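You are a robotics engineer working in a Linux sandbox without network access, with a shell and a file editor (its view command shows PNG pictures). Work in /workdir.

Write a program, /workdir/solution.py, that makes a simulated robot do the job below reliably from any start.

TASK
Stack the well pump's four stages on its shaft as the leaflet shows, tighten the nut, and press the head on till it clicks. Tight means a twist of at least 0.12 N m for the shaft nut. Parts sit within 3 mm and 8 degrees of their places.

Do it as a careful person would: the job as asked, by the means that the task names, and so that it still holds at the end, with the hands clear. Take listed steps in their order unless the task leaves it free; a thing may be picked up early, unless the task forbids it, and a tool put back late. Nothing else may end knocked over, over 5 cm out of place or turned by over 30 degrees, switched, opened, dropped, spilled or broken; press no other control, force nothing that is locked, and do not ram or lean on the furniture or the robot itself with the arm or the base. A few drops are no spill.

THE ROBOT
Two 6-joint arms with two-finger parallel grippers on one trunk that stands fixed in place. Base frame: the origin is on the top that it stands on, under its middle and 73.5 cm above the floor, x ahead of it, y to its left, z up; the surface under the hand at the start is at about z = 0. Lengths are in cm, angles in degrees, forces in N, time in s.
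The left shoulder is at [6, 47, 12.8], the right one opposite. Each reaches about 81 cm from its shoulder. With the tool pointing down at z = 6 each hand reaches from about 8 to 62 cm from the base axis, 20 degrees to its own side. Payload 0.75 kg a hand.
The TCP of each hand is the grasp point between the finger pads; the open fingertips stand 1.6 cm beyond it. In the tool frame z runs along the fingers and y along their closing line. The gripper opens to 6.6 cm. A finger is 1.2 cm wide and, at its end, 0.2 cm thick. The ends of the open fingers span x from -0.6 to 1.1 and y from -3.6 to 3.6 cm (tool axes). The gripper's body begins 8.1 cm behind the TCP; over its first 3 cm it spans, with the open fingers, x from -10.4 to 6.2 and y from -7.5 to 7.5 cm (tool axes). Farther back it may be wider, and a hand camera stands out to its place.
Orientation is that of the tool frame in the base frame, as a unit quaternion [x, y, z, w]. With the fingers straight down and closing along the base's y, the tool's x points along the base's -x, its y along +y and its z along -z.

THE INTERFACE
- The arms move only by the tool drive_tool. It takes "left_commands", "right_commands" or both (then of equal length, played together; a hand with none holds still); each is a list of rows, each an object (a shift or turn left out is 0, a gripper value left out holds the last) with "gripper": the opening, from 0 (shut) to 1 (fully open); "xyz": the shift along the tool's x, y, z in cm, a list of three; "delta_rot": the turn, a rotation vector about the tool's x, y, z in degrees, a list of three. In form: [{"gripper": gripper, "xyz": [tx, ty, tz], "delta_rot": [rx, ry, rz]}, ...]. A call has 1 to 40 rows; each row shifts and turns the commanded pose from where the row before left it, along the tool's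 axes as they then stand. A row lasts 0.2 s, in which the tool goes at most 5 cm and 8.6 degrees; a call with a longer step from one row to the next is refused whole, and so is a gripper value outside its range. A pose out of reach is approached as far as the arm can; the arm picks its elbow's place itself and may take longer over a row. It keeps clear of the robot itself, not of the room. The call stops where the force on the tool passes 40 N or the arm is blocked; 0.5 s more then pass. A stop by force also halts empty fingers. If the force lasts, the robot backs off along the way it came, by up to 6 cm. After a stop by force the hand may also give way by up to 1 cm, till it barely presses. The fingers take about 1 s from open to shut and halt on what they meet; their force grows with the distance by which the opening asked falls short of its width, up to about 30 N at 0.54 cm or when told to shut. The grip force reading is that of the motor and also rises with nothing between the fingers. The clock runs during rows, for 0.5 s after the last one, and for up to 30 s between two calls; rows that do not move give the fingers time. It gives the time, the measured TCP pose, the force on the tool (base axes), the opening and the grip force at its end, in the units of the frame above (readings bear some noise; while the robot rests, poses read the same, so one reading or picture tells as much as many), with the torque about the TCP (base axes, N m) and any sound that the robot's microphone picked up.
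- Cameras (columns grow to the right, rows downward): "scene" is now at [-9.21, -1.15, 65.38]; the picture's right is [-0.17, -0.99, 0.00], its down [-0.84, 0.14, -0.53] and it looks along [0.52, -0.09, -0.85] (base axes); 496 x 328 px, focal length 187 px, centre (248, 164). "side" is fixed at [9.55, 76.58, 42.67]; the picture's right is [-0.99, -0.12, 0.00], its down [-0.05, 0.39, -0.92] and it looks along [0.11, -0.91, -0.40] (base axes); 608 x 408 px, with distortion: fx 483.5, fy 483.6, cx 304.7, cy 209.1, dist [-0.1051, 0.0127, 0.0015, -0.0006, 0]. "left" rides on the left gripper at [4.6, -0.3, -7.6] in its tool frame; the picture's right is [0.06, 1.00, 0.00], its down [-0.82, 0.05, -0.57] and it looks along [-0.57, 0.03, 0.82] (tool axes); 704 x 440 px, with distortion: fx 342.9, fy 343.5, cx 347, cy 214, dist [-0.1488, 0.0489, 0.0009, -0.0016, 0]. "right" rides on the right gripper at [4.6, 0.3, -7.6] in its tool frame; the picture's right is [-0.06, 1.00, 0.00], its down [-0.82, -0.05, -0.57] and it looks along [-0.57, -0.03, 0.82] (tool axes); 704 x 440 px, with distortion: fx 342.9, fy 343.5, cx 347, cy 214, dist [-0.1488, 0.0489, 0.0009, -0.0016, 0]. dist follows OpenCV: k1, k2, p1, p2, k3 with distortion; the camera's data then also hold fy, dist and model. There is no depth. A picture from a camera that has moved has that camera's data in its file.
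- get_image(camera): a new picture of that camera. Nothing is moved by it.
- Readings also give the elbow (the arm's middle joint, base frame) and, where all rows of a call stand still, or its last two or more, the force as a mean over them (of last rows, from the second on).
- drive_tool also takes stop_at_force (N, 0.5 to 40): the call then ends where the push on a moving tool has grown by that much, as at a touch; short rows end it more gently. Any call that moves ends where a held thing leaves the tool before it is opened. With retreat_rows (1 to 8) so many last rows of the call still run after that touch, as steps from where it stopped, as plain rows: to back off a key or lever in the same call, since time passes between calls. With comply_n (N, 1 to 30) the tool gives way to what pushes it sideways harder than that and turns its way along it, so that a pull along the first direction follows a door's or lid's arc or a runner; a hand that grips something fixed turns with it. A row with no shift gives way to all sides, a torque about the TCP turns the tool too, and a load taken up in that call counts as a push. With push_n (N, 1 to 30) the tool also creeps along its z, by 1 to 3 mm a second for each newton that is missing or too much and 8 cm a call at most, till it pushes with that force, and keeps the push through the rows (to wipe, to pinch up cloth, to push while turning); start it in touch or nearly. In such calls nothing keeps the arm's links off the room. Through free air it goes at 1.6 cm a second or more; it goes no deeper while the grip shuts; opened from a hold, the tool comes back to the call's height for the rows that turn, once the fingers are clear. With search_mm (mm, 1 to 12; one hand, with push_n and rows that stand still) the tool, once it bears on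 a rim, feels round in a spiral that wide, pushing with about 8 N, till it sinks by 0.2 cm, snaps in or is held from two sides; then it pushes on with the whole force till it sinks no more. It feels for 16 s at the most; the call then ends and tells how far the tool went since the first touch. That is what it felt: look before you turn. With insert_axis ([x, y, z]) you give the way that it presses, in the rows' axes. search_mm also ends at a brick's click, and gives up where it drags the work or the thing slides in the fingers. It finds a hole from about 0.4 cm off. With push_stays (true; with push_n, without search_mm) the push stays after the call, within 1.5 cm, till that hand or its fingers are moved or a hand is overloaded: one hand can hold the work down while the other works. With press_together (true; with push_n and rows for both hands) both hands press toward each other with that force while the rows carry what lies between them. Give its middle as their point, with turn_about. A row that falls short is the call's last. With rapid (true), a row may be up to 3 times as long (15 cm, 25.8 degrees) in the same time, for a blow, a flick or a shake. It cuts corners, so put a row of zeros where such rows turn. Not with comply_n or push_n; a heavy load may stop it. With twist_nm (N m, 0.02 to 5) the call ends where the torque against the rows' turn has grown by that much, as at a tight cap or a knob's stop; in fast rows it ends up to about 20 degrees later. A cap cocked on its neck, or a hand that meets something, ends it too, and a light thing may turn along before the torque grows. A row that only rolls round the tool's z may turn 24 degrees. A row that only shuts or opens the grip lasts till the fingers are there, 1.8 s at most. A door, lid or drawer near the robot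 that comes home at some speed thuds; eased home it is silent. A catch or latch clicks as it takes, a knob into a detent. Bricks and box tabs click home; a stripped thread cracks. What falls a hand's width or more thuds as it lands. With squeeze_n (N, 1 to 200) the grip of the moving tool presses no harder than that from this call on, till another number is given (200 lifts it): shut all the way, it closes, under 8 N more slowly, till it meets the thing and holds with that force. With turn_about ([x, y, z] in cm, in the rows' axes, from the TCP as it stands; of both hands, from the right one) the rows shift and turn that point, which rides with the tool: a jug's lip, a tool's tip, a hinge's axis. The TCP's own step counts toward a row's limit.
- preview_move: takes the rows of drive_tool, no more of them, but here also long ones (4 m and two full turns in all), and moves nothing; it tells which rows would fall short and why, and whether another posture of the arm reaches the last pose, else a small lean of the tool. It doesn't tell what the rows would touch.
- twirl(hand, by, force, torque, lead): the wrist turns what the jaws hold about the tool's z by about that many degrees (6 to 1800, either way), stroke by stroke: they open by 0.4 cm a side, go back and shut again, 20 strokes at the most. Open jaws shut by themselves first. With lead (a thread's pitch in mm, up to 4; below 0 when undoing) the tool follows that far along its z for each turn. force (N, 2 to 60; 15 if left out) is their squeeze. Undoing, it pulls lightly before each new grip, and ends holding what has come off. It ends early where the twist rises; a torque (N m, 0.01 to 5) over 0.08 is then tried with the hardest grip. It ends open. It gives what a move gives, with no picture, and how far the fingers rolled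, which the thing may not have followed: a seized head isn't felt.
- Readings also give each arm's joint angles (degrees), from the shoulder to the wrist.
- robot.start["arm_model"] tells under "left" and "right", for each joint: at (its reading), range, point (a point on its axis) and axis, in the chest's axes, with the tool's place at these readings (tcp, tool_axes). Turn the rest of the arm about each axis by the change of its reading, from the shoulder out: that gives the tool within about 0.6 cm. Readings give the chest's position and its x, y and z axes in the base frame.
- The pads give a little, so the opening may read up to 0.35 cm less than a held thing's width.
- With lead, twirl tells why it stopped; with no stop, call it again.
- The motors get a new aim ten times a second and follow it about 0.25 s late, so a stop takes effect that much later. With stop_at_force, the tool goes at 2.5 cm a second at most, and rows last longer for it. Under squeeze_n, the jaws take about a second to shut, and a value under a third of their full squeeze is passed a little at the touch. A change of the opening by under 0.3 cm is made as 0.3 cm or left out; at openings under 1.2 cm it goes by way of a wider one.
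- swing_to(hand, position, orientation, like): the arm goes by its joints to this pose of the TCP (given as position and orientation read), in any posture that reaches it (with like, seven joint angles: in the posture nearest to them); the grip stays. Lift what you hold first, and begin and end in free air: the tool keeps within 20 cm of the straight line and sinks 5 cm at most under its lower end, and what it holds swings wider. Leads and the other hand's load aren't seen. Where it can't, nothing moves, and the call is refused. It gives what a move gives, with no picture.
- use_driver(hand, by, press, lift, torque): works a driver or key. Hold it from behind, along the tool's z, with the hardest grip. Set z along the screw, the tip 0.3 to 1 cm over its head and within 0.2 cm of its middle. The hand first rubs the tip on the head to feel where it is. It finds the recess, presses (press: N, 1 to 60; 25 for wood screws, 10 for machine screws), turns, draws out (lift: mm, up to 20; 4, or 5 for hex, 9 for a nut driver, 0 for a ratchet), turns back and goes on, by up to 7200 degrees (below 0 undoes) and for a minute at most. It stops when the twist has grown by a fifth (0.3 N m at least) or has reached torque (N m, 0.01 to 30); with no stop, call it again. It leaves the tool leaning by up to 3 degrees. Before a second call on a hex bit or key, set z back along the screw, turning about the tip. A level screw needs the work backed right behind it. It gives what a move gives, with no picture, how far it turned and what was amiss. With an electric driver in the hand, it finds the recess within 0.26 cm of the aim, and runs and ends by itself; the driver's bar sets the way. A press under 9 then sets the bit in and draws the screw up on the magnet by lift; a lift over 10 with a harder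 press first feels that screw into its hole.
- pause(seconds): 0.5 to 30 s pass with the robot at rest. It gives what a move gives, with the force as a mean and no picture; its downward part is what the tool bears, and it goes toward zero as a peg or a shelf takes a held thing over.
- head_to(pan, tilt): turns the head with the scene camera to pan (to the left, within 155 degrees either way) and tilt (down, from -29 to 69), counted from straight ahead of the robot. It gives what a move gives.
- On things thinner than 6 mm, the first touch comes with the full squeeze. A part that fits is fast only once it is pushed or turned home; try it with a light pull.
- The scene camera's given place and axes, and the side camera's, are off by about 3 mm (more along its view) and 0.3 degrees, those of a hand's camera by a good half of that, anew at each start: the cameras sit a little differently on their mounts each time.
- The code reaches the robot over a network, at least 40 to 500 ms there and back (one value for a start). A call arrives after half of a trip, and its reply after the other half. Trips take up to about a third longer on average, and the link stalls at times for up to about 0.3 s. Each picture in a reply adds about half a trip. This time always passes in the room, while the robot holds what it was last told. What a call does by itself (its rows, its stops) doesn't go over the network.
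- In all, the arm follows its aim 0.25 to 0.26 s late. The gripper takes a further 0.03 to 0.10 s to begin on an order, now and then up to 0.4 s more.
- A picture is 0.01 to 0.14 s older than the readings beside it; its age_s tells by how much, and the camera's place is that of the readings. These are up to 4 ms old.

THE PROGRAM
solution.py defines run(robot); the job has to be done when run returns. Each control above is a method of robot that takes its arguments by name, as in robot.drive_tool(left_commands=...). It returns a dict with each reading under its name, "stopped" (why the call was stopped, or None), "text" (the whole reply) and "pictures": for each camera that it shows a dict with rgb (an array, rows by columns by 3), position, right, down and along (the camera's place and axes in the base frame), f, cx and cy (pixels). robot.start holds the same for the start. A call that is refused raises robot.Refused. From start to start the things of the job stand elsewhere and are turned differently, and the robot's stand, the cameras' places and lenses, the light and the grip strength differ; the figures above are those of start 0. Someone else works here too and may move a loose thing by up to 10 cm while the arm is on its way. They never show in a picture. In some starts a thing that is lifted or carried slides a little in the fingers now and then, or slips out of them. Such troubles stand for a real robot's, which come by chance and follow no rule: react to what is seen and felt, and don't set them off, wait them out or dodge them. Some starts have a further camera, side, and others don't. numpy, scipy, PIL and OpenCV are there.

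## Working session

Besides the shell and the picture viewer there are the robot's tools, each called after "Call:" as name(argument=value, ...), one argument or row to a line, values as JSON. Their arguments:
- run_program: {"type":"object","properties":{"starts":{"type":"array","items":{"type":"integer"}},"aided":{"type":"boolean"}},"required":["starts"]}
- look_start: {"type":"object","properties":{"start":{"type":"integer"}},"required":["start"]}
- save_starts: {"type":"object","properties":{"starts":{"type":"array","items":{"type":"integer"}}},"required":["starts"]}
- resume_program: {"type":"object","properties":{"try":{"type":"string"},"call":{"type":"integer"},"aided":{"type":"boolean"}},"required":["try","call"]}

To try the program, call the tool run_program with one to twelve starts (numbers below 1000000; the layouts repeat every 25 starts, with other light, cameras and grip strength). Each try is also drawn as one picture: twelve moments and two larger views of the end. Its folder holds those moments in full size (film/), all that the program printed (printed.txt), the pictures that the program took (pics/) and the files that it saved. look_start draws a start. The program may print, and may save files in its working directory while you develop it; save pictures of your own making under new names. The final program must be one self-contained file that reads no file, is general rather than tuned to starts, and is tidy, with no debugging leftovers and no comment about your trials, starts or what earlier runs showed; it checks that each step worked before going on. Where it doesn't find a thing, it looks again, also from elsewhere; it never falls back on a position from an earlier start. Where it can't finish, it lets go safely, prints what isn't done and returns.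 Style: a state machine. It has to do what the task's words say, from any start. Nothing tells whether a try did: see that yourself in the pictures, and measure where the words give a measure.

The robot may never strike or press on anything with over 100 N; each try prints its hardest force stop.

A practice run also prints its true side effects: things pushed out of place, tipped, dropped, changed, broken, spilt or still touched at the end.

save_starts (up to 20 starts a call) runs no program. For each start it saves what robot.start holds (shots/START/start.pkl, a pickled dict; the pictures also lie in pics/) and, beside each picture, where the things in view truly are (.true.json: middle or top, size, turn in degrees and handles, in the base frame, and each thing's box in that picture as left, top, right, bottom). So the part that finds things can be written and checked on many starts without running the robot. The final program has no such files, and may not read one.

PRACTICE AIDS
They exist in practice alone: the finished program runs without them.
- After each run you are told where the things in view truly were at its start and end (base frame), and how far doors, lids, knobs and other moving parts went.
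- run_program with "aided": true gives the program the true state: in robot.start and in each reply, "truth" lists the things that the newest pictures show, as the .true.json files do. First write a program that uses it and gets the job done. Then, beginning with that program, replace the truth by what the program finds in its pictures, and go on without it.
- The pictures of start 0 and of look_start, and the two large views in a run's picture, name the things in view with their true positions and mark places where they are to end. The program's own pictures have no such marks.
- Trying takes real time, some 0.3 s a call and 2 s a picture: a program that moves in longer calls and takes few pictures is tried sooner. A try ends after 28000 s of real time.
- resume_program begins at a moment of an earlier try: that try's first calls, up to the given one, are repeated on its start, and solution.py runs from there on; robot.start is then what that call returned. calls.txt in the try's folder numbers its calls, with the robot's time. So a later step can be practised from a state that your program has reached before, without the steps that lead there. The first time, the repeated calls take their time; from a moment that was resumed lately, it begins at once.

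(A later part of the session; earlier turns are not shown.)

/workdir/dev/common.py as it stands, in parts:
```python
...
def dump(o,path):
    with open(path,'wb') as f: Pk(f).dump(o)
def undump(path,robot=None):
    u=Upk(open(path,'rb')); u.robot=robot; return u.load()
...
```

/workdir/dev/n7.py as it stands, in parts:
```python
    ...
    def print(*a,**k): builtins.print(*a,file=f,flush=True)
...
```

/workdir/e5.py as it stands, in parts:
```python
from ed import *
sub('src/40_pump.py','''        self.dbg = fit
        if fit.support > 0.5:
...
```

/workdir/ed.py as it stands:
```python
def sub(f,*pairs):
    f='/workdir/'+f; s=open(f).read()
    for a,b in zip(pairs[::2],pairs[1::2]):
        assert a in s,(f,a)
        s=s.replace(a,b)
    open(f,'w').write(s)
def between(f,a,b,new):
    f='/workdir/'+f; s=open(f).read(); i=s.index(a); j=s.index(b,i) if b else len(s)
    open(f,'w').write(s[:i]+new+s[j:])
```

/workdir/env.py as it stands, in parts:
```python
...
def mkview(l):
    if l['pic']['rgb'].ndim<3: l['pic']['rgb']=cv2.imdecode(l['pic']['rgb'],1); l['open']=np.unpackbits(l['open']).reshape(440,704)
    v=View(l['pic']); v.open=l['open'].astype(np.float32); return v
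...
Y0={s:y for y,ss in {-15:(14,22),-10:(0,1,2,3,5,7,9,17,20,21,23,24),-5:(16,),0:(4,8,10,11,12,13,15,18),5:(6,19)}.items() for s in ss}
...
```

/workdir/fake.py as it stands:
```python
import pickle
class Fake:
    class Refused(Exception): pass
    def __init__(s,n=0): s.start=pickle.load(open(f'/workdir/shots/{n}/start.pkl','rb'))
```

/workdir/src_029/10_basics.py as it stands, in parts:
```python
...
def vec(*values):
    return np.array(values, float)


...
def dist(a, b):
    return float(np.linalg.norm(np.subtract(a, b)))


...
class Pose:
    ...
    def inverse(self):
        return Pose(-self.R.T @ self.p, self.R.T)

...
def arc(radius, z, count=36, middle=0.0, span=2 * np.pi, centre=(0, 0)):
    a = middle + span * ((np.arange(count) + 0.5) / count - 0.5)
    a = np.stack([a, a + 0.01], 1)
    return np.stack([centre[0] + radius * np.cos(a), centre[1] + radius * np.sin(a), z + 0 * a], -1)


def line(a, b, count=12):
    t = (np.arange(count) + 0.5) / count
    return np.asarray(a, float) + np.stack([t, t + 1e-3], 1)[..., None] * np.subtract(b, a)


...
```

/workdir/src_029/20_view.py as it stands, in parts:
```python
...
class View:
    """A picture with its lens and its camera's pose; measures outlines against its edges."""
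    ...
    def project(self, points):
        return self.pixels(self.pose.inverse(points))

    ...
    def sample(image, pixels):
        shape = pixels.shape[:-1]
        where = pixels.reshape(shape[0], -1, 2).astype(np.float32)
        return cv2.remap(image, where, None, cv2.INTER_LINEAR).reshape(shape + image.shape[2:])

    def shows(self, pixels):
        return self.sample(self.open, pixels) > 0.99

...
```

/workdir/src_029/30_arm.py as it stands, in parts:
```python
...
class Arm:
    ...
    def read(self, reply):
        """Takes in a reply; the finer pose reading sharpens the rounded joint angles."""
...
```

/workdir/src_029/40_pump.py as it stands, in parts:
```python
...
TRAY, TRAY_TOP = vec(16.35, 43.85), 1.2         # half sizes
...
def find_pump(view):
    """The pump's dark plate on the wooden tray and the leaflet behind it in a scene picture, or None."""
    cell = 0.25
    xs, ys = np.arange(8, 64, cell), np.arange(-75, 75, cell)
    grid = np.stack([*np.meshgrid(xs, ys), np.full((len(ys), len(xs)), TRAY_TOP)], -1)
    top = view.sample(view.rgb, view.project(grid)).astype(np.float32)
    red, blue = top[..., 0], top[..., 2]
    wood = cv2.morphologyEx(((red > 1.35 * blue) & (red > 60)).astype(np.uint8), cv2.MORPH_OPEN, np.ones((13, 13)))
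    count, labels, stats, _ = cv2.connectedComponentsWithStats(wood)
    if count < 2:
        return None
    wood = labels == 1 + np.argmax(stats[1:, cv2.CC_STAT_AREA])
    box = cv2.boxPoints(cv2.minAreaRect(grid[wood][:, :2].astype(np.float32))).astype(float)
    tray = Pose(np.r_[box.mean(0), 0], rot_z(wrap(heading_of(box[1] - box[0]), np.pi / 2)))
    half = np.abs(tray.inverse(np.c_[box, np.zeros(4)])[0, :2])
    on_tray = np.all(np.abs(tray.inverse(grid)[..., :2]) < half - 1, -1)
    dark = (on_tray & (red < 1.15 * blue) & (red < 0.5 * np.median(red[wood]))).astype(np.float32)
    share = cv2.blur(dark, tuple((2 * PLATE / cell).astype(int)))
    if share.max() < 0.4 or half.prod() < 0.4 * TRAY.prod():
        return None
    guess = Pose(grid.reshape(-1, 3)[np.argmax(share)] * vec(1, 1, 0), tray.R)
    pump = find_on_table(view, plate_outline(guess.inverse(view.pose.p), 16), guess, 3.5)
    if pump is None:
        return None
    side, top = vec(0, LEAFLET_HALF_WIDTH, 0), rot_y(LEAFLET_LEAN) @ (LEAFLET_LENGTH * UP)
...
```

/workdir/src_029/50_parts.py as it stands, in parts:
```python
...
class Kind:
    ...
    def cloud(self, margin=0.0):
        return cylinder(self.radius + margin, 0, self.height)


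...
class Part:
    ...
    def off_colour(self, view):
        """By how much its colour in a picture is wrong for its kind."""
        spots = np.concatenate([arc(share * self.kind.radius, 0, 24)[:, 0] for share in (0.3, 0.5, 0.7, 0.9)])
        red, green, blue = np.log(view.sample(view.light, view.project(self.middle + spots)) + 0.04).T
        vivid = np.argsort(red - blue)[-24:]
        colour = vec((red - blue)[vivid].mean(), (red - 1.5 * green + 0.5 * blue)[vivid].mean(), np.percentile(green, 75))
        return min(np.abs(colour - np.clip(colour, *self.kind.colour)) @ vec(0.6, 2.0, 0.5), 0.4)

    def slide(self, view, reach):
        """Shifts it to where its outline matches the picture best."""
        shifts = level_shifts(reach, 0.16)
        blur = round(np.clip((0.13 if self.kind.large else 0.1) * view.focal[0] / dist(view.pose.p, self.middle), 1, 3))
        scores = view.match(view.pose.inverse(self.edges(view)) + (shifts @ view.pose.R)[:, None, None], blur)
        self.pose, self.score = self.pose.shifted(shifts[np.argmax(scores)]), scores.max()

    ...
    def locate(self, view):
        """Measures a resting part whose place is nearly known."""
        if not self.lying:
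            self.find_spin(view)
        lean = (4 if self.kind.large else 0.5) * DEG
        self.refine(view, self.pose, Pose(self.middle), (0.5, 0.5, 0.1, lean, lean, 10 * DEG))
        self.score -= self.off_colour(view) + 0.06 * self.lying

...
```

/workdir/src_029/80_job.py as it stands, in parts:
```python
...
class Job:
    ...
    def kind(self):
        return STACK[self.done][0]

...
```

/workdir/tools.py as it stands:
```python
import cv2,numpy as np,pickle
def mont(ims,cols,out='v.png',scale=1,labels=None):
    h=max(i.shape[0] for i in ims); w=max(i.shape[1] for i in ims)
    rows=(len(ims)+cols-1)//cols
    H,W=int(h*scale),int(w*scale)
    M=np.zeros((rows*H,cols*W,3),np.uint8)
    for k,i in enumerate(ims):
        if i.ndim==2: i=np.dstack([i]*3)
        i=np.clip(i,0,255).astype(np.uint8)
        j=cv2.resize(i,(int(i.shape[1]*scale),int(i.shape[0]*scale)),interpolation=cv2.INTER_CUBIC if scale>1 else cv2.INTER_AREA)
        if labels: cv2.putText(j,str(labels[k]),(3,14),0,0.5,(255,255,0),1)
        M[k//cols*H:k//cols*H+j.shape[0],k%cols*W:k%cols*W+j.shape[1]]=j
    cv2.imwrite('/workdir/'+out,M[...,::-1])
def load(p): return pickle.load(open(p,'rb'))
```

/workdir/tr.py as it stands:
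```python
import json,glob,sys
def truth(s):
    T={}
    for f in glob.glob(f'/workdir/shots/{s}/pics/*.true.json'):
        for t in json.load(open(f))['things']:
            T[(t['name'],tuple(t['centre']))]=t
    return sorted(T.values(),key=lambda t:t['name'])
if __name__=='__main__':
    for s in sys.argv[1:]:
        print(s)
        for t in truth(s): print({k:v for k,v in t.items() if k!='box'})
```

View /workdir/v.png

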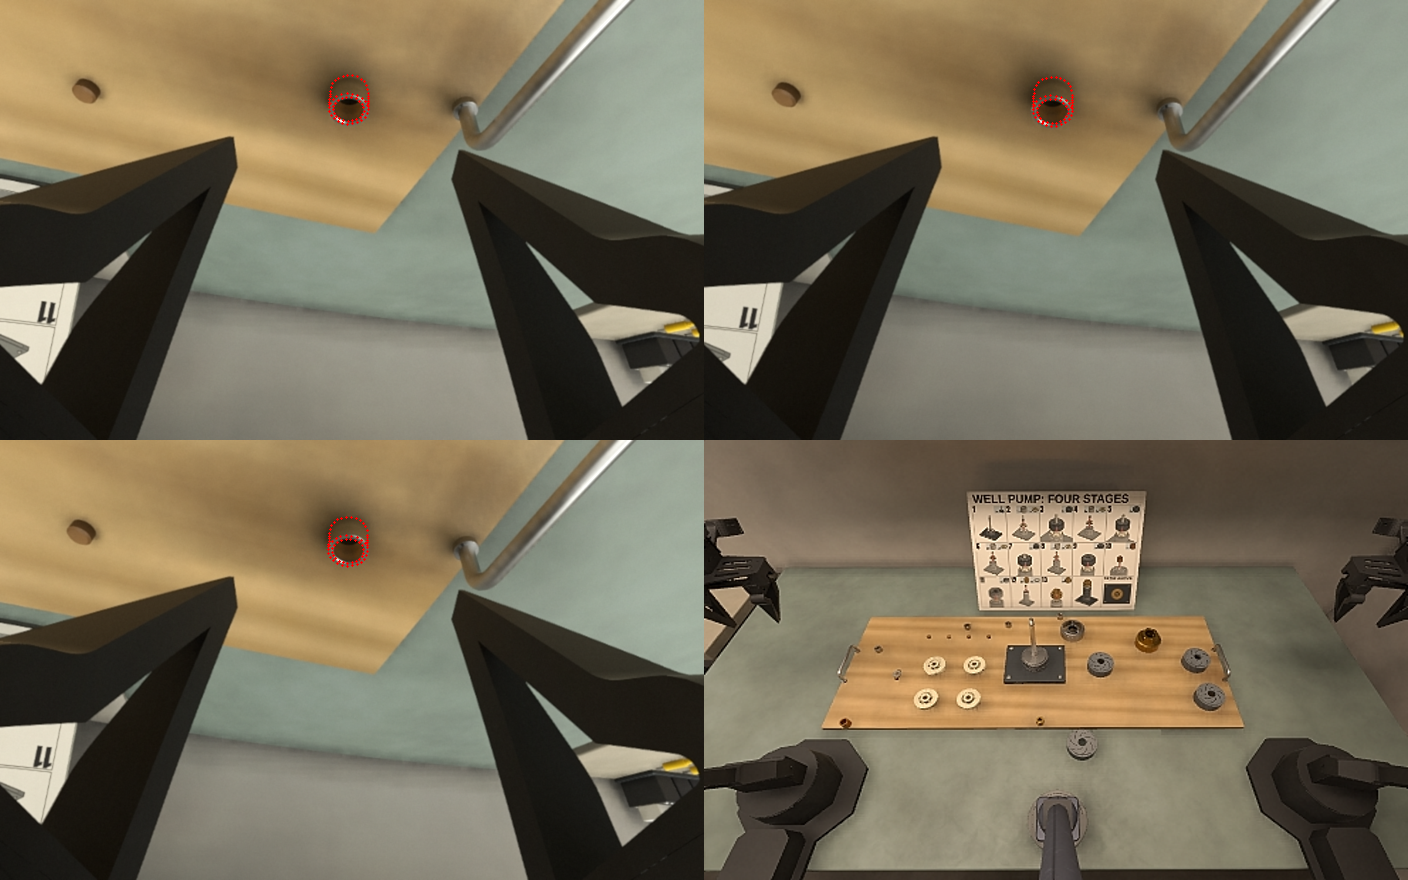

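```bash
cd /workdir && cat > q20.py <<'E'
exec(open('/workdir/env.py').read())
import multiprocessing as mp, re
def raw(P,view):
    spots = np.concatenate([arc(share * P.kind.radius, 0, 24)[:, 0] for share in (0.3, 0.5, 0.7, 0.9)])
    return view.sample(view.light, view.project(P.middle + spots))
def f(r):
    L=undump(r); s=int(re.search(r'start(\d+)',r).group(1)); ref={'left':[],'right':[]}; out=[]
    if not L: return r,None,None
    for l in L:
        if l['state']=='calibrate':
            v=mkview(l); P=l['pump']
            def col(pts):
                px=v.project(P(pts)); ok=v.shows(px); return np.median(v.sample(v.light,px)[ok],0) if ok.sum()>10 else np.full(3,np.nan)
            ref[l['side']].append([col(arc(10,1.2,80)[:,0]),col(arc(4.6,2.3,80)[:,0])])
        if l['state']=='inspect':
            v=mkview(l); P=Part(l['part'].kind,l['part'].pose); P.slide(v,1.0); P.locate(v); oc=P.off_colour(v)
            out.append((l['side'],P.kind.name,P.score+oc,oc,raw(P,v),l['n']))
    return r,{k:np.nanmedian(v[2:],0) for k,v in ref.items()},out
with mp.Pool(2) as p: R=p.map(f,sorted(glob.glob('runs/02[349]_*/log.pkl')),1)
pickle.dump(R,open('col.pkl','wb'))
for r,ref,out in R:
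    if ref:
        def c(x): a=np.log(x+0.04); return '%.2f %.2f %.2f'%(a[0]-a[2],a[0]-1.5*a[1]+.5*a[2],a[1])
        print(r[5:17],*[f'{k[0]}: wood {c(v[0])} plate {c(v[1])} |' for k,v in ref.items()],'oc',[(o[1][:3],round(float(o[3]),2)) for o in out if o[3]>0.06])
E
OMP_NUM_THREADS=1 python3 q20.py 2>&1 | cut -c1-220
```

```text
023_start0/l l: wood 0.44 0.01 -0.65 plate -0.11 -0.02 -1.33 | r: wood 0.47 0.00 -0.67 plate -0.07 -0.03 -1.33 | oc [('spa', 0.14)]
023_start1/l l: wood 0.58 0.06 -0.71 plate 0.05 0.03 -1.36 | r: wood 0.47 0.01 -0.65 plate -0.07 -0.02 -1.34 | oc []
023_start10/ l: wood 0.55 0.03 -0.66 plate 0.03 0.00 -1.32 | r: wood 0.55 0.01 -0.69 plate 0.01 -0.01 -1.36 | oc [('spa', 0.07)]
023_start14/ l: wood 0.54 -0.03 -0.64 plate -0.04 -0.07 -1.34 | r: wood 0.55 0.01 -0.69 plate 0.01 -0.03 -1.36 | oc [('spa', 0.15)]
023_start2/l l: wood 0.35 -0.04 -0.61 plate -0.17 -0.09 -1.25 | r: wood 0.39 -0.00 -0.65 plate -0.11 -0.04 -1.27 | oc []
023_start4/l l: wood 0.45 -0.00 -0.60 plate -0.10 -0.05 -1.28 | r: wood 0.53 0.02 -0.69 plate 0.00 0.01 -1.32 | oc []
023_start6/l l: wood 0.42 0.03 -0.62 plate -0.11 -0.02 -1.27 | r: wood 0.41 0.01 -0.60 plate -0.11 -0.02 -1.24 | oc []
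023_start7/l l: wood 0.41 -0.01 -0.63 plate -0.13 -0.05 -1.26 | r: wood 0.46 0.03 -0.69 plate -0.05 -0.00 -1.33 | oc []
024_start101 l: wood 0.54 -0.00 -0.64 plate -0.00 -0.03 -1.31 | r: wood 0.57 0.01 -0.68 plate 0.01 -0.03 -1.37 | oc [('spa', 0.15)]
024_start102 l: wood 0.56 0.02 -0.69 plate 0.01 0.00 -1.32 | r: wood 0.54 -0.01 -0.67 plate -0.00 -0.02 -1.34 | oc []
024_start103 l: wood 0.47 0.05 -0.65 plate -0.05 -0.01 -1.30 | r: wood 0.45 0.04 -0.66 plate -0.08 -0.01 -1.30 | oc [('spa', 0.13)]
024_start107 l: wood 0.71 0.04 -0.75 plate 0.16 0.01 -1.37 | r: wood 0.53 -0.02 -0.68 plate -0.01 -0.04 -1.35 | oc [('spa', 0.1), ('was', 0.11)]
024_start109 l: wood 0.48 0.00 -0.64 plate -0.04 -0.02 -1.24 | r: wood 0.46 0.04 -0.71 plate -0.03 0.01 -1.34 | oc []
024_start110 l: wood 0.59 -0.03 -0.63 plate 0.02 -0.06 -1.31 | r: wood 0.57 0.00 -0.68 plate 0.01 -0.04 -1.36 | oc []
024_start111 l: wood 0.52 0.01 -0.65 plate -0.03 -0.02 -1.31 | r: wood 0.54 0.01 -0.68 plate 0.01 -0.02 -1.33 | oc []
024_start114 l: wood 0.58 0.03 -0.67 plate 0.02 0.01 -1.30 | r: wood 0.54 0.01 -0.68 plate 0.01 -0.02 -1.37 | oc []
024_start116 l: wood 0.51 -0.01 -0.59 plate -0.00 -0.04 -1.25 | r: wood 0.54 0.02 -0.67 plate 0.03 -0.01 -1.31 | oc []
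024_start120 l: wood 0.49 0.02 -0.62 plate -0.03 -0.01 -1.27 | r: wood 0.52 0.04 -0.68 plate 0.00 0.01 -1.33 | oc []
024_start122 l: wood 0.51 -0.02 -0.62 plate -0.05 -0.05 -1.25 | r: wood 0.60 0.03 -0.73 plate 0.08 -0.00 -1.39 | oc []
024_start123 l: wood 0.53 0.01 -0.64 plate -0.01 -0.02 -1.29 | r: wood 0.50 -0.01 -0.64 plate -0.03 -0.04 -1.32 | oc []
029_start202 l: wood 0.46 -0.01 -0.64 plate -0.07 -0.05 -1.27 | r: wood 0.51 0.00 -0.69 plate -0.03 -0.04 -1.35 | oc []
029_start204 l: wood 0.46 0.03 -0.63 plate -0.09 -0.02 -1.29 | r: wood 0.43 0.02 -0.65 plate -0.09 -0.02 -1.32 | oc []
029_start205 l: wood 0.53 0.02 -0.66 plate -0.01 -0.01 -1.32 | r: wood 0.52 0.02 -0.69 plate -0.01 -0.01 -1.35 | oc [('spa', 0.07)]
029_start208 l: wood 0.53 -0.01 -0.61 plate -0.02 -0.05 -1.28 | r: wood 0.48 -0.03 -0.66 plate -0.03 -0.04 -1.28 | oc [('spa', 0.21), ('spa', 0.21), ('spa', 0.2)]
029_start212 l: wood 0.50 0.00 -0.66 plate -0.06 -0.04 -1.30 | r: wood 0.48 0.00 -0.67 plate -0.06 -0.02 -1.33 | oc []
029_start213 l: wood 0.58 0.01 -0.68 plate 0.03 -0.02 -1.33 | r: wood 0.54 0.04 -0.72 plate 0.03 0.01 -1.36 | oc []
029_start215 l: wood 0.48 0.02 -0.64 plate -0.06 -0.01 -1.31 | r: wood 0.46 0.01 -0.68 plate -0.05 -0.03 -1.26 | oc []
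029_start217 l: wood 0.51 0.05 -0.72 plate -0.04 0.01 -1.32 | r: wood 0.43 0.01 -0.69 plate -0.08 -0.02 -1.32 | oc []
029_start219 l: wood 0.53 0.03 -0.65 plate -0.01 0.00 -1.32 | r: wood 0.49 0.00 -0.62 plate -0.05 -0.05 -1.26 | oc []
029_start221 l: wood 0.54 0.04 -0.70 plate 0.01 0.01 -1.34 | r: wood 0.43 -0.02 -0.62 plate -0.11 -0.04 -1.30 | oc [('spa', 0.09)]
029_start222 l: wood 0.44 0.02 -0.62 plate -0.08 -0.03 -1.26 | r: wood 0.47 0.01 -0.67 plate -0.07 -0.01 -1.36 | oc [('nut', 0.09)]
```

```bash
cd /workdir && cat > q21.py <<'E'
import pickle,numpy as np,collections
R=pickle.load(open('col.pkl','rb'))
D=collections.defaultdict(list)
for r,ref,out in R:
    for side,k,sc,oc,c,n in out or []:
        if sc<0.45: continue
        g=ref[side][1].mean()/ref[side][1]
        row=[]
        for cc in (c,c*g):
            red,green,blue=np.log(cc+0.04).T; vivid=np.argsort(red-blue)[-24:]; pale=np.argsort(red-blue)[:12]
            row+=[(red-blue)[vivid].mean(),(red-1.5*green+.5*blue)[vivid].mean(),np.percentile(green,75),(red-blue)[pale].mean()]
        D[k].append(row+[sc])
np.set_printoptions(precision=2,suppress=True,linewidth=200)
for k,v in D.items():
    v=np.array(v); print(k,len(v)); print(np.percentile(v,[0,5,50,95,100],axis=0))
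E
python3 q21.py
```

```text
impeller 123
[[ 0.24 -0.08 -0.59  0.01  0.35 -0.04 -0.59  0.07  0.78]
 [ 0.27 -0.07 -0.49  0.11  0.36 -0.03 -0.5   0.13  0.79]
 [ 0.38 -0.04 -0.39  0.2   0.4  -0.01 -0.4   0.24  0.84]
 [ 0.47 -0.   -0.31  0.28  0.46 -0.   -0.31  0.28  0.88]
 [ 0.5   0.   -0.29  0.31  0.48  0.01 -0.29  0.29  0.88]]
spacer 117
[[ 0.15 -0.05 -1.47 -0.05  0.16 -0.01 -1.48  0.06  0.46]
 [ 0.33 -0.01 -1.3   0.06  0.32  0.02 -1.31  0.11  0.48]
 [ 0.61  0.03 -1.03  0.17  0.64  0.05 -1.04  0.2   0.57]
 [ 0.82  0.06 -0.8   0.26  0.89  0.08 -0.8   0.25  0.68]
 [ 1.    0.09 -0.67  0.28  1.02  0.1  -0.68  0.27  0.79]]
diffuser 121
[[-0.03 -0.07 -1.35 -0.18  0.03 -0.01 -1.34 -0.04  0.46]
 [ 0.   -0.03 -1.27 -0.12  0.06 -0.   -1.28 -0.02  0.58]
 [ 0.11  0.01 -1.01 -0.03  0.12  0.02 -1.02 -0.    0.65]
 [ 0.2   0.04 -0.76  0.04  0.18  0.04 -0.77  0.01  0.71]
 [ 0.32  0.04 -0.68  0.16  0.23  0.06 -0.67  0.02  0.73]]
bush 29
[[ 1.   -0.01 -1.76  0.15  1.07 -0.02 -1.76  0.16  0.57]
 [ 1.08 -0.   -1.58  0.59  1.1   0.02 -1.59  0.58  0.62]
 [ 1.45  0.05 -1.34  0.81  1.47  0.08 -1.35  0.84  0.72]
 [ 1.59  0.11 -0.72  0.99  1.64  0.13 -0.72  1.02  0.78]
 [ 1.65  0.12 -0.44  1.04  1.67  0.14 -0.47  1.03  0.81]]
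spider 27
[[ 0.36 -0.02 -1.39 -0.04  0.46  0.02 -1.4  -0.01  0.58]
 [ 0.43 -0.   -1.39 -0.03  0.46  0.02 -1.38  0.03  0.61]
 [ 0.49  0.02 -1.22  0.02  0.52  0.04 -1.22  0.05  0.66]
 [ 0.58  0.06 -0.9   0.09  0.56  0.05 -0.89  0.07  0.73]
 [ 0.61  0.06 -0.62  0.1   0.58  0.06 -0.64  0.07  0.74]]
washer 31
[[ 0.47  0.03 -1.18  0.01  0.5   0.07 -1.18  0.1   0.61]
 [ 0.51  0.05 -1.13  0.02  0.51  0.08 -1.13  0.1   0.64]
 [ 0.59  0.07 -0.94  0.11  0.63  0.09 -0.95  0.14  0.72]
 [ 0.68  0.1  -0.29  0.21  0.68  0.11 -0.3   0.2   0.88]
 [ 0.84  0.1  -0.26  0.28  0.69  0.11 -0.27  0.2   0.88]]
nut 29
[[ 0.92 -0.21 -1.56  0.    0.95 -0.16 -1.55  0.03  0.58]
 [ 1.01 -0.19 -1.54  0.63  1.04 -0.15 -1.54  0.71  0.62]
 [ 1.44 -0.11 -1.14  0.79  1.48 -0.09 -1.14  0.81  0.7 ]
 [ 1.56 -0.05 -0.58  0.87  1.56 -0.03 -0.59  0.91  0.86]
 [ 1.65 -0.02 -0.07  0.98  1.65 -0.01 -0.09  0.91  0.9 ]]
head 28
[[ 1.35 -0.29 -1.44  0.14  1.41 -0.25 -1.44  0.17  0.66]
 [ 1.4  -0.27 -1.43  0.24  1.44 -0.24 -1.43  0.26  0.67]
 [ 1.57 -0.17 -1.34  0.44  1.61 -0.16 -1.33  0.42  0.71]
 [ 1.83 -0.11 -1.15  0.91  1.82 -0.1  -1.15  0.96  0.74]
 [ 1.84 -0.09 -1.11  1.01  1.89 -0.08 -1.12  1.05  0.76]]
```

```bash
cd /workdir && cat > q22.py <<'E'
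exec(open('/workdir/env.py').read())
import multiprocessing as mp, re
def raw(P,view):
    spots = np.concatenate([arc(share * P.kind.radius, 0, 24)[:, 0] for share in (0.3, 0.5, 0.7, 0.9)])
    return view.sample(view.light, view.project(P.middle + spots))
COL={r:ref for r,ref,_ in pickle.load(open('col.pkl','rb'))}
def f(r):
    L=undump(r); out=[]; parts=[]
    for l in L:
        if l['state']=='inspect' and not l['part'].kind.large:
            v=mkview(l); P=Part(l['part'].kind,l['part'].pose); P.slide(v,1.0); P.locate(v); oc=P.off_colour(v)
            if P.score+oc>0.45 and not any(dist(P.middle,q.middle)<1 for q in parts): parts.append(P); out.append((r,l['side'],P.kind.name,P.score+oc,dist(v.pose.p,P.middle),P.lying,raw(P,v),l['n']))
    for l in L:
        if l['state']=='survey' and l['done']==0:
            v=mkview(l)
            for q in parts:
                d=dist(v.pose.p,q.middle)
                if d<42 and v.shows(v.project(q.pose(q.kind.cloud()))).all():
                    P=Part(q.kind,q.pose); P.slide(v,0.4); P.locate(v); oc=P.off_colour(v)
                    if P.score+oc>0.35 and dist(P.middle,q.middle)<0.5: out.append((r,l['side'],P.kind.name,P.score+oc,d,P.lying,raw(P,v),l['n']))
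    return out
with mp.Pool(2) as p: R=sum(p.map(f,[r for r in COL if COL[r]],1),[])
pickle.dump(R,open('col2.pkl','wb'))
E
OMP_NUM_THREADS=1 python3 q22.py; cat > q21.py <<'E'
import pickle,numpy as np,collections
COL={r:ref for r,ref,_ in pickle.load(open('col.pkl','rb'))}
R=pickle.load(open('col2.pkl','rb'))
D=collections.defaultdict(list)
for r,side,k,sc,d,ly,c,n in R:
        p=COL[r][side][1]; g=p.mean()/p
        red,green,blue=np.log(c*g+0.04).T; s=red-blue; vivid=np.argsort(s)[-24:]
        D[k,d>22].append([s[vivid].mean(),s.mean(),np.percentile(s,50),np.percentile(s,25),(red-1.5*green+.5*blue)[vivid].mean(),(red-1.5*green+.5*blue).mean(),np.percentile(green,75),sc])
np.set_printoptions(precision=2,suppress=True,linewidth=200)
print('vivid mean p50 p25 redviv redmean bright score')
for k,v in sorted(D.items()):
    v=np.array(v); print(k,len(v)); print(np.percentile(v,[0,3,50,97,100],axis=0))
E
python3 q21.py
```

```text
vivid mean p50 p25 redviv redmean bright score
('bush', False) 34
[[ 1.07  0.57  0.57  0.09 -0.02  0.02 -1.59  0.57]
 [ 1.08  0.77  0.84  0.47  0.01  0.03 -1.55  0.6 ]
 [ 1.24  1.06  1.08  1.01  0.09  0.1  -1.34  0.72]
 [ 1.64  1.38  1.48  1.21  0.13  0.16 -0.49  0.78]
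 [ 1.67  1.39  1.52  1.28  0.14  0.17 -0.47  0.81]]
('bush', True) 97
[[ 0.58  0.34  0.38  0.08 -0.05 -0.02 -1.41  0.46]
 [ 0.71  0.43  0.42  0.12 -0.02 -0.01 -1.32  0.58]
 [ 1.13  0.77  0.77  0.54  0.08  0.07 -0.99  0.78]
 [ 1.54  1.21  1.23  1.01  0.13  0.12 -0.55  0.9 ]
 [ 1.68  1.42  1.57  1.22  0.14  0.13 -0.45  0.91]]
('nut', False) 35
[[ 0.95  0.34  0.11  0.05 -0.21 -0.16 -1.55  0.54]
 [ 1.04  0.91  0.95  0.82 -0.21 -0.15 -1.55  0.56]
 [ 1.46  1.2   1.24  1.02 -0.09 -0.06 -1.13  0.69]
 [ 1.59  1.28  1.4   1.12 -0.03 -0.02 -0.42  0.88]
 [ 1.65  1.31  1.43  1.14 -0.01 -0.01 -0.09  0.9 ]]
('nut', True) 78
[[ 0.56  0.31  0.1   0.06 -0.19 -0.13 -1.31  0.51]
 [ 0.72  0.35  0.26  0.1  -0.17 -0.12 -1.2   0.53]
 [ 1.35  1.01  0.97  0.87 -0.1  -0.06 -0.83  0.73]
 [ 1.6   1.27  1.31  1.1  -0.01 -0.01 -0.15  0.92]
 [ 1.69  1.33  1.4   1.15  0.02  0.   -0.01  0.93]]
('spacer', False) 172
[[ 0.16  0.11  0.1   0.08 -0.01 -0.05 -1.48  0.37]
 [ 0.22  0.19  0.19  0.13  0.02 -0.   -1.36  0.45]
 [ 0.63  0.49  0.55  0.37  0.05  0.05 -1.07  0.57]
 [ 0.88  0.57  0.64  0.48  0.09  0.07 -0.77  0.75]
 [ 1.02  0.64  0.66  0.55  0.1   0.08 -0.68  0.79]]
('spacer', True) 776
[[ 0.13  0.1   0.1   0.08 -0.04 -0.05 -1.38  0.37]
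 [ 0.22  0.18  0.18  0.14  0.02  0.01 -1.26  0.43]
 [ 0.59  0.46  0.47  0.37  0.05  0.05 -0.98  0.55]
 [ 0.68  0.53  0.56  0.43  0.09  0.07 -0.71  0.83]
 [ 0.82  0.55  0.6   0.51  0.12  0.09 -0.5   0.91]]
('washer', False) 27
[[ 0.5   0.25  0.13  0.11  0.07  0.03 -1.18  0.61]
 [ 0.54  0.27  0.15  0.12  0.08  0.03 -1.15  0.62]
 [ 0.64  0.33  0.22  0.16  0.09  0.05 -0.98  0.72]
 [ 0.68  0.36  0.26  0.23  0.11  0.06 -0.58  0.82]
 [ 0.69  0.37  0.27  0.23  0.11  0.06 -0.31  0.88]]
('washer', True) 185
[[ 0.26 -0.03 -0.14 -0.17  0.05 -0.   -0.95  0.41]
 [ 0.3   0.11  0.05  0.01  0.07  0.03 -0.89  0.6 ]
 [ 0.52  0.28  0.21  0.16  0.09  0.05 -0.65  0.85]
 [ 0.58  0.35  0.3   0.24  0.11  0.07 -0.17  0.92]
 [ 0.62  0.36  0.31  0.26  0.12  0.08 -0.12  0.93]]
```

```bash
cd /workdir && cat > q23.py <<'E'
exec(open('/workdir/env.py').read())
import json,re
from PIL import Image
def load(f):
    d=json.load(open(f[:-4]+'.json')); d['rgb']=np.asarray(Image.open(f).convert('RGB')); return View(d)
if __name__=='__main__':
  print(open('runs/029_start206/pics/007_scene.json').read()[:500])
  cell=.25; xs, ys = np.arange(8, 64, cell), np.arange(-75, 75, cell)
  grid = np.stack([*np.meshgrid(xs, ys), np.full((len(ys), len(xs)), TRAY_TOP)], -1)
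  for f in sorted(glob.glob('runs/02[349]_*/pics/007_scene.png'))+sorted(glob.glob('shots/*/pics/000_scene.png')):
    s=int(re.search(r'(?:start|shots/)(\d+)',f).group(1)); v=load(f); P=Pose(vec(35.2,Y0[s%25],0))
    def col(pts): a=np.log(np.median(v.sample(v.rgb,v.project(P(pts))),0)+8.); return '%.2f %.2f'%(a[0]-a[2],a[1])
    print(s,'wood',col(arc(11,1.2,80)[:,0]),'plate',col(arc(4.6,2.3,80)[:,0]),'table',col(line((-22,-20,0),(-22,20,0),40)[:,0]),end=' | ')
E
python3 q23.py | fold -w 200
```

```text
{"position": [-8.79, 0.01, 65.75], "right": [0.0011, -1.0, 0.0], "down": [-0.8197, -0.0009, -0.5728], "along": [0.5728, 0.0007, -0.8197], "f": 234.7, "cx": 248.0, "cy": 164.0, "age_s": 0.037}
0 wood 0.48 4.97 plate -0.10 4.28 table -0.07 5.00 | 10 wood 0.52 4.97 plate -0.07 4.32 table -0.04 4.97 | 14 wood 0.58 4.79 plate -0.02 4.06 table 0.02 4.77 | 2 wood 0.46 5.08 plate -0.11 4.42 table 
-0.06 5.12 | 4 wood 0.54 4.99 plate -0.04 4.30 table 0.01 5.04 | 6 wood 0.45 5.04 plate -0.10 4.38 table -0.09 5.07 | 101 wood 0.56 5.00 plate -0.02 4.28 table 0.02 5.03 | 102 wood 0.53 4.96 plate -0.
04 4.26 table 0.00 4.99 | 107 wood 0.66 4.81 plate 0.08 4.14 table 0.12 4.86 | 110 wood 0.64 4.88 plate 0.06 4.16 table 0.10 4.87 | 116 wood 0.53 5.13 plate -0.02 4.42 table 0.02 5.18 | 120 wood 0.60 
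5.13 plate 0.03 4.43 table 0.06 5.16 | 122 wood 0.55 4.96 plate -0.03 4.29 table 0.01 5.01 | 123 wood 0.51 4.78 plate -0.08 4.03 table -0.03 4.75 | 202 wood 0.56 5.03 plate -0.01 4.36 table 0.04 5.09 
| 204 wood 0.55 5.01 plate -0.03 4.34 table 0.00 5.08 | 205 wood 0.55 4.85 plate -0.03 4.14 table 0.01 4.88 | 206 wood 0.73 5.04 plate 0.17 4.30 table 0.20 5.04 | 208 wood 0.60 5.03 plate 0.03 4.33 ta
ble 0.07 5.06 | 213 wood 0.60 4.95 plate 0.03 4.26 table 0.06 5.01 | 215 wood 0.44 5.02 plate -0.11 4.36 table -0.07 5.06 | 217 wood 0.49 5.04 plate -0.07 4.38 table -0.03 5.07 | 219 wood 0.47 5.03 pl
ate -0.10 4.30 table -0.05 5.04 | 221 wood 0.59 5.22 plate 0.03 4.51 table 0.07 5.25 | 222 wood 0.51 5.09 plate -0.08 4.37 table -0.03 5.13 | 0 wood 0.47 4.83 plate -0.06 4.19 table -0.07 5.02 | 1 woo
d 0.52 4.95 plate -0.02 4.24 table -0.00 5.07 | 10 wood 0.52 4.98 plate -0.05 4.30 table -0.03 4.98 | 11 wood 0.51 4.98 plate -0.06 4.19 table -0.03 5.04 | 12 wood 0.52 4.96 plate -0.04 4.23 table 0.0
0 5.01 | 13 wood 0.44 5.03 plate -0.12 4.33 table -0.08 5.08 | 14 wood 0.57 4.68 plate 0.00 3.97 table 0.02 4.75 | 15 wood 0.53 4.81 plate -0.04 4.00 table 0.00 4.97 | 16 wood 0.55 4.87 plate -0.01 4.
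06 table 0.02 5.04 | 17 wood 0.58 4.99 plate 0.08 4.36 table 0.09 5.16 | 18 wood 0.50 5.06 plate -0.04 4.39 table -0.01 5.11 | 19 wood 0.59 4.98 plate 0.01 4.28 table 0.04 5.00 | 2 wood 0.44 4.95 plat
e -0.09 4.28 table -0.06 5.12 | 20 wood 0.57 4.82 plate -0.05 4.06 table -0.00 4.95 | 21 wood 0.52 4.96 plate -0.03 4.31 table 0.00 5.11 | 22 wood 0.56 4.72 plate -0.06 3.99 table -0.02 4.83 | 23 wood
 0.57 4.81 plate -0.04 3.97 table 0.01 4.89 | 24 wood 0.54 4.94 plate -0.03 4.33 table 0.02 5.11 | 25 wood 0.65 4.84 plate 0.09 4.18 table 0.12 4.96 | 26 wood 0.44 4.88 plate -0.13 4.22 table -0.09 5.
05 | 27 wood 0.59 4.88 plate 0.00 4.04 table 0.05 5.05 | 28 wood 0.44 4.84 plate -0.09 4.17 table -0.08 5.01 | 29 wood 0.51 5.04 plate -0.07 4.36 table -0.03 5.08 | 3 wood 0.49 4.99 plate -0.08 4.13 t
able -0.04 5.12 | 30 wood 0.66 4.87 plate 0.07 4.03 table 0.09 4.97 | 31 wood 0.67 4.82 plate 0.08 4.13 table 0.12 4.89 | 32 wood 0.52 4.86 plate 0.01 4.20 table 0.02 5.02 | 33 wood 0.52 4.84 plate -0
.04 4.06 table -0.02 5.02 | 34 wood 0.59 4.77 plate 0.00 3.93 table 0.04 4.94 | 35 wood 0.64 4.73 plate 0.08 4.01 table 0.10 4.70 | 36 wood 0.58 5.28 plate 0.02 4.64 table 0.06 5.34 | 37 wood 0.50 4.9
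1 plate -0.02 4.16 table 0.01 5.10 | 38 wood 0.54 4.83 plate 0.00 4.08 table 0.00 4.88 | 39 wood 0.62 4.74 plate 0.02 4.00 table 0.05 4.80 | 4 wood 0.55 4.98 plate -0.03 4.30 table 0.01 5.04 | 5 wood 
0.63 4.90 plate 0.10 4.30 table 0.13 5.14 | 6 wood 0.46 5.04 plate -0.12 4.34 table -0.08 5.08 | 7 wood 0.48 4.89 plate -0.07 4.25 table -0.02 5.06 | 8 wood 0.61 5.02 plate 0.05 4.32 table 0.09 5.09 |
 9 wood 0.52 4.80 plate -0.04 3.99 table 0.00 4.98 | 
```

```bash
cd /workdir && cat > e1.py <<'E'
from ed import *
between('src/40_pump.py','    top = view.sample(view.rgb','    count, labels','''    red, _, blue = np.moveaxis(view.sample(view.light, view.project(grid)) + 0.03, -1, 0)
    warmth = np.log(red / blue)
    warmth -= np.percentile(warmth[red > 0.25], 25)         # as against the grey of the table
    wood = cv2.morphologyEx(((warmth > 0.3) & (red > 0.25)).astype(np.uint8), cv2.MORPH_OPEN, np.ones((13, 13)))
''')
sub('src/40_pump.py','(on_tray & (red < 1.15 * blue) & (red < 0.5 * np.median(red[wood])))','(on_tray & (warmth < 0.25) & (red < 0.55 * np.median(red[wood])))')
E
python3 e1.py; cat > q24.py <<'E'
exec(open('/workdir/q23.py').read().split("if __name__")[0])
import multiprocessing as mp
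SUP=[]
_fit=View.fit
def fit(s,*a,**k): r=_fit(s,*a,**k); SUP.append(r.support); return r
View.fit=fit
def f(path):
    s=int(re.search(r'(?:start|shots/)(\d+)',path).group(1)); rng=np.random.default_rng(s); out=[]
    d=json.load(open(path[:-4]+'.json')); rgb=np.asarray(Image.open(path).convert('RGB')).astype(np.float32)
    for k in range(4):
        im=rgb
        if k:
            im=cv2.GaussianBlur(im,(0,0),rng.uniform(0.2,0.7))*np.exp(rng.normal(0,0.1,3)+rng.normal(0,0.2))+rng.normal(0,rng.uniform(0,4),rgb.shape)
        d['rgb']=np.clip(im,0,255).astype(np.uint8); SUP.clear(); p=find_pump(View(d))
        out.append((dist(p.pose.p,(35.2,Y0[s%25],0)) if p else 99,*(SUP+[0,0])[:2],*( p.pose.inverse(p.leaflet.p)[:2] if p else (0,0))))
    return path,np.array(out)
fs=[p for p in sorted(glob.glob('runs/02[349]_*/pics/0[01]?_scene.png')) if '000' not in p]
with mp.Pool(2) as p: R=p.map(f,fs,1)
print(len(R))
for path,o in R:
    if o[:,0].max()>1.5 or o[:,1:3].min()<0.68 or np.ptp(o[:,3:],axis=0).max()>1: print(path,o.round(2).tolist())
A=np.concatenate([o for _,o in R]); print(np.percentile(A,[0,5,50,95,100],axis=0).round(2))
E
OMP_NUM_THREADS=1 python3 q24.py
```

```text
35
runs/024_start120/pics/007_scene.png [[0.44, 1.0, 1.0, 19.89, -1.15], [99.0, 0.0, 0.0, 0.0, 0.0], [0.44, 1.0, 1.0, 19.89, -1.16], [0.44, 1.0, 1.0, 19.91, -1.17]]
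[[ 0.11  0.    0.    0.   -5.38]
 [ 0.23  0.98  0.73 19.26 -5.27]
 [ 0.45  1.    1.   19.98 -0.12]
 [ 1.06  1.    1.   20.62  4.74]
 [99.    1.    1.   20.66  4.85]]
```

```bash
cd /workdir && python3 -c "
import numpy as np
rng=np.random.default_rng(120); print(rng.uniform(0.2,0.7),np.exp(rng.normal(0,0.1,3)+rng.normal(0,0.2)))"; grep -n "off_colour" src/*; for s in 205 217 219; do echo == $s; grep -B14 -A22 "^Step" runs/029_start$s/log.txt | cut -c1-170 | grep -v "^\[" ; done | head -230
```

```text
0.6268707796377921 [1.5588962  1.42539035 1.32241688]
src/50_parts.py:118:    def off_colour(self, view):
src/50_parts.py:161:        self.score -= self.off_colour(view) + 0.06 * self.lying
src/70_search.py:88:        part.score -= part.off_colour(view)
src/70_search.py:147:        part.score -= part.off_colour(view) * (3 if kind is WASHER else 1)    # the bush has the washer's outline
== 205
    g [-0.   -0.03 17.38] 4.9
    g [ 0.02 -0.07 16.75] 4.9
    g [ 0.01  0.03 16.13] 4.9
    g [ 0.03  0.04 15.47] 4.9
    g [ 0.05  0.04 13.84] 4.9
    g [ 0.07  0.07 12.78] 4.9
    follow 1.5 True [-0.03  0.06] yaw -0.0
   impeller right mid [35.93 -9.1  13.38] yaw 7 lean 0.4 sc 0.77 tooltilt 15 rise -0.12
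    examine spa(39.3,24.6,1.8)0.90 -> 
Step 11, spacer: it is not where it was
   spacer left mid [38.64 24.07  1.8 ] yaw 0 lean 0.0 sc 0.05 tooltilt 36
    spi(47.9,-27.2,2.6)0.76 hea(37.9,-41.2,3.2)0.74 dif(16.9,-32.4,1.4)0.62 nut(23.7,-15.7,2.0)0.91 bus(16.1,23.3,0.7)0.89 was(32.5,22.2,2.1)0.92 spa(37.1,30.1,1.6)0.58 b
    examine spa(37.1,30.1,1.6)0.58 -> spa(37.1,30.2,1.6)0.56 
   spacer left mid [37.15 30.17  1.56] yaw -1 lean 0.3 sc 0.56 tooltilt 36
   open 1.49 force 28.9 pad in part [0.21 0.21 0.87]
   spacer left mid [35.89 -8.85 21.42] yaw -104 lean 2.0 sc 0.64 tooltilt 34 axis [ 0.03 -0.03  0.  ] pad [0.27 0.26 0.73]
    g [ 0.01  0.05 19.22] 1.49
    g [ 0.02 -0.07 17.44] 1.49
    g [ 0.02 -0.04 16.13] 1.49
    g [ 0.02 -0.02 14.91] 1.49
    g [ 0.02 -0.12 14.08] 1.49
    follow 1.5 True [-0.01  0.06] yaw -0.0
   spacer left mid [35.92 -9.15 14.71] yaw 0 lean 0.9 sc 0.53 tooltilt 34 rise 0.01
    examine dif(16.9,-32.4,1.4)0.62 -> dif(17.0,-32.2,1.8)0.59 
   diffuser right mid [ 16.98 -32.21   1.84] yaw -2 lean 12.4 sc 0.59 tooltilt 16
Step 12, diffuser: the fingers met something beside it
   open 6.59 force 0.1 pad in part [-0.1  0.   1.1]
    spi(47.9,-27.2,2.6)0.76 hea(37.9,-41.2,3.2)0.74 dif(16.9,-32.3,1.9)0.55 nut(23.7,-15.7,2.0)0.91 bus(16.1,23.3,0.7)0.89 was(32.5,22.2,2.1)0.92 bus(52.7,7.1,0.8)0.57 sp
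    examine dif(16.9,-32.3,1.9)0.55 -> dif(17.0,-32.2,1.8)0.53 
   diffuser right mid [ 16.99 -32.19   1.83] yaw -2 lean 13.4 sc 0.53 tooltilt 0
   open 5.89 force 28.9 pad in part [-0.   0.   1.2]
   diffuser right mid [36.52 -8.96 21.74] yaw -30 lean 0.4 sc 0.67 tooltilt -0 axis [0. 0. 0.] pad [ 0.   -0.01  1.19]
    g [ 0.36  0.14 18.72] 5.89
    g [-0.    0.   17.43] 5.89
    g [ 0.    0.01 16.46] 5.89
    g [-0.01 -0.03 15.45] 5.89
    g [-0.05 -0.09 13.4 ] 5.89
    g [-0.   -0.03 12.31] 5.89
--
   washer left mid [36.06 -9.06 20.63] yaw -44 lean 1.7 sc 0.63 tooltilt 33 axis [ 0.05 -0.04  0.  ] pad [ 0.09  0.   -0.35]
    g [-0.07  0.18 18.91] 1.57
    g [ 0.03 -0.1  18.44] 1.57
    g [ 0.    0.17 19.14] 1.57
    g [ 0.2   0.01 18.45] 1.57
    g [-0.15  0.12 18.87] 1.57
    g [-0.14 -0.14 18.45] 1.57
    g [ 0.02  0.18 19.32] 1.57
    g [ 0.11 -0.11 18.45] 1.57
    g [-0.06  0.12 18.83] 1.57
    g [-0.03 -0.09 18.42] 1.57
Step 15, washer: it does not go over the tip
    follow 11 True [0.02 0.04] yaw 0.1
   washer left mid [35.92 -9.11 20.83] yaw -44 lean 1.0 sc 0.59 tooltilt 33 axis [ 0.01 -0.05  0.  ] pad [ 0.09  0.01 -0.35]
    g [-0.07  0.29 19.03] 1.57
    g [ 0.03 -0.14 18.45] 1.57
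    g [ 0.    0.14 19.03] 1.57
    g [ 0.18  0.02 18.44] 1.57
    g [-0.19  0.11 18.85] 1.57
    g [-0.16 -0.13 18.45] 1.57
    g [-0.07  0.2  19.22] 1.57
    g [-0.11  0.16 17.63] 1.57
    follow 1.5 True [-0.01 -0.02] yaw 0.1
   washer left mid [35.93 -9.21 16.92] yaw 1 lean 0.7 sc 0.48 tooltilt 33 rise 0.02
    examine nut(23.7,-15.7,2.0)0.91 -> nut(23.6,-15.8,2.1)0.70 
== 217
    follow 1.5 True [ 0.01 -0.05] yaw 0.3
   spacer left mid [ 35.66 -10.23  12.32] yaw 0 lean 0.8 sc 0.52 tooltilt 35 rise 0.02
    examine dif(22.6,-24.6,2.6)0.61 -> dif(22.6,-24.6,2.5)0.71 
   diffuser right mid [ 22.62 -24.57   2.54] yaw 1 lean 0.3 sc 0.71 tooltilt 16
   open 5.88 force 26.6 pad in part [0.03 0.05 1.08]
   !call 299 drive_tool stopped in row 10 (right hand): the held thing left the tool; the commanded pose is now the measured one | t: 549.1 left_position: [29.24, 51.11, 
    before rest: M [-0.14, 0.06, -0.01] F [0.3, 1.8, 1.4] q5 -3.2 0.0
Step 9, diffuser: the right arm was stopped: stopped in row 10 (right hand): the held thing left the tool; the commanded pose is now the measured one
    bus(21.2,28.3,2.1)0.74 nut(27.3,-47.1,2.0)0.71 imp(25.7,3.8,2.4)0.89 dif(34.8,-33.4,2.5)0.76 spi(48.0,-5.7,2.5)0.71 hea(36.9,-41.5,3.2)0.67 dif(26.1,-20.8,2.6)0.65 wa
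    examine dif(26.1,-20.8,2.6)0.65 -> dif(26.2,-20.8,2.5)0.72 
   diffuser right mid [ 26.16 -20.75   2.55] yaw -2 lean 0.5 sc 0.72 tooltilt 16
   open 5.88 force 26.9 pad in part [0.15 0.15 1.2 ]
   diffuser right mid [ 35.61 -10.31  22.1 ] yaw -0 lean 0.8 sc 0.60 tooltilt 16 axis [0. 0. 0.] pad [0.14 0.14 1.17]
    g [ 0.04 -0.06 19.4 ] 5.88
    g [ 0.01  0.02 17.73] 5.88
    g [ 0.02  0.04 16.86] 5.88
    g [ 0.05  0.03 16.03] 5.88
    g [ 0.07 -0.   15.17] 5.88
    g [ 0.05  0.08 13.25] 5.88
    g [ 0.1   0.09 11.39] 5.88
    g [0.09 0.15 9.96] 5.88
--
    g [ 0.03  0.04 12.9 ] 5.88
    g [ 0.12  0.13 12.74] 5.88
    WIGGLE [ 0.11  0.11 12.72] 5.88
    g [ 0.14  0.15 12.73] 5.88
    g [-0.08  0.02 13.19] 5.88
    g [ 0.02  0.14 12.81] 5.88
    g [ 0.03  0.17 12.8 ] 5.88
    WIGGLE [-0.02  0.1  12.55] 5.88
    g [ 0.03  0.14 12.54] 5.88
    follow 1.5 True [-0.    0.04] yaw 0.2
    follow 11 True [0.   0.03] yaw 0.1
    follow 11 True [0.02 0.01] yaw -0.0
Step 12, diffuser: it is not home
   diffuser right mid [ 35.77 -10.11  14.06] yaw -1 lean 4.5 sc 0.69 tooltilt 16 rise 0.27
   open 5.84 force 26.9 pad in part [0.11 0.06 1.21]
   diffuser right mid [ 35.7  -10.16  21.98] yaw 15 lean 2.6 sc 0.61 tooltilt 25 axis [0. 0. 0.] pad [0.11 0.07 1.27]
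    g [ 0.02 -0.06 19.21] 5.84
    g [-0.   -0.04 18.09] 5.84
    g [-0.05 -0.1  17.36] 5.84
    g [-0.01 -0.07 16.53] 5.84
    g [-0.01 -0.08 15.68] 5.84
    g [-0.02 -0.04 14.95] 5.84
    g [-0.03 -0.08 13.16] 5.84
    g [ 0.14  0.12 12.25] 5.84
    follow 1.5 True [ 0.   -0.01] yaw -0.0
   diffuser right mid [ 35.69 -10.18  13.69] yaw 5 lean 0.1 sc 0.47 tooltilt 25 rise -0.11
--
    follow 1.5 True [0.08 0.11] yaw -0.0
   nut right mid [ 35.7  -10.09  17.8 ] yaw 2 lean 0.9 sc 0.80 tooltilt 15 rise -0.00
    follow 11 True [0.13 0.08] yaw -0.1
    examine hea(36.9,-41.5,3.2)0.67 -> hea(36.9,-41.4,3.2)0.71 
   head right mid [ 36.89 -41.36   3.23] yaw 9 lean 0.3 sc 0.71 tooltilt 16
   open 3.56 force 27.4 pad in part [ 0.1  -0.    2.96]
   !call 597 drive_tool stopped in row 6 (right hand): the held thing left the tool; the commanded pose is now the measured one | t: 1112.3 left_position: [29.2, 51.17, 2
    before rest: M [-0.06, -0.02, 0.01] F [0.2, -0.3, 1.4] q5 -0.7 0.0
Step 17, head: the right arm was stopped: stopped in row 6 (right hand): the held thing left the tool; the commanded pose is now the measured one
    hea(36.4,-41.6,3.2)0.76 looks 29
    examine hea(36.4,-41.6,3.2)0.76 -> hea(36.4,-41.7,3.2)0.72 
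   head right mid [ 36.4  -41.67   3.22] yaw 6 lean 0.2 sc 0.72 tooltilt 16
   open 3.56 force 27.1 pad in part [0.1  0.01 3.02]
   head right mid [ 35.66 -10.19  22.7 ] yaw 59 lean 0.1 sc 0.75 tooltilt 16 axis [0. 0. 0.] pad [0.09 0.   3.01]
    g [ 0.01 -0.04 19.43] 3.56
    g [ 0.02 -0.01 17.53] 3.56
    g [-0.04  0.04 17.24] 3.56
    push [ 0.8  1.  -8. ] [-0.04  0.04 17.16] lean 0.9 
    push [  1.4   1.8 -14. ] [-0.04  0.04 17.  ] lean 0.7 
   !call 620 drive_tool None | t: 1153.6 left_position: [29.2, 51.17, 25.4] left_orientation: [-0.065, 0.998, -0.019, 0.004] left_ft_force: [-0.7, 0.8, -0.2] lef | ['hear
    push [  1.9   2.3 -19. ] [-0.03  0.02 16.69] lean 0.5 snap
== 219
    g [-0.15  0.13  7.01] 4.73
    g [-0.1   0.14  6.04] 4.73
    g [-0.1   0.15  6.04] 4.73
    WIGGLE [-0.11  0.14  6.04] 4.73
    g [-0.1   0.16  6.01] 4.73
    g [-0.09 -0.13  6.16] 4.73
    g [-0.03 -0.08  6.03] 4.73
    WIGGLE [-0.01 -0.02  6.04] 4.73
    g [0.03 0.   6.01] 4.73
    g [0.07 0.17 6.87] 4.73
    g [0.18 0.2  6.04] 4.73
    g [0.18 0.21 6.04] 4.73
    WIGGLE [0.12 0.13 6.05] 4.73
    g [0.15 0.17 6.04] 4.73
Step 1, impeller: it does not go down the shaft
    follow 11 True [-0.01 -0.05] yaw -0.0
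   impeller right mid [35.42  5.05 20.58] yaw -1 lean 4.0 sc 0.72 tooltilt 39 axis [0. 0. 0.] pad [-0.05 -0.18  0.27]
    g [ 0.19 -0.05 18.89] 4.73
    g [ 0.    0.02 17.69] 4.73
    g [-0.06 -0.02 16.85] 4.73
    g [-0.06  0.05 16.39] 4.73
    g [-0.07  0.09 15.94] 4.73
    g [-0.07  0.09 15.38] 4.73
    g [-0.07  0.07 13.85] 4.73
    g [-0.09  0.08 12.37] 4.73
    g [-0.06  0.07 10.82] 4.73
    g [-0.05  0.06  9.42] 4.73
    g [-0.03  0.06  7.95] 4.73
    g [0.03 0.08 6.35] 4.73
    g [0.05 0.11 5.73] 4.73
    follow 1.5 True [-0.09 -0.11] yaw -0.2
```

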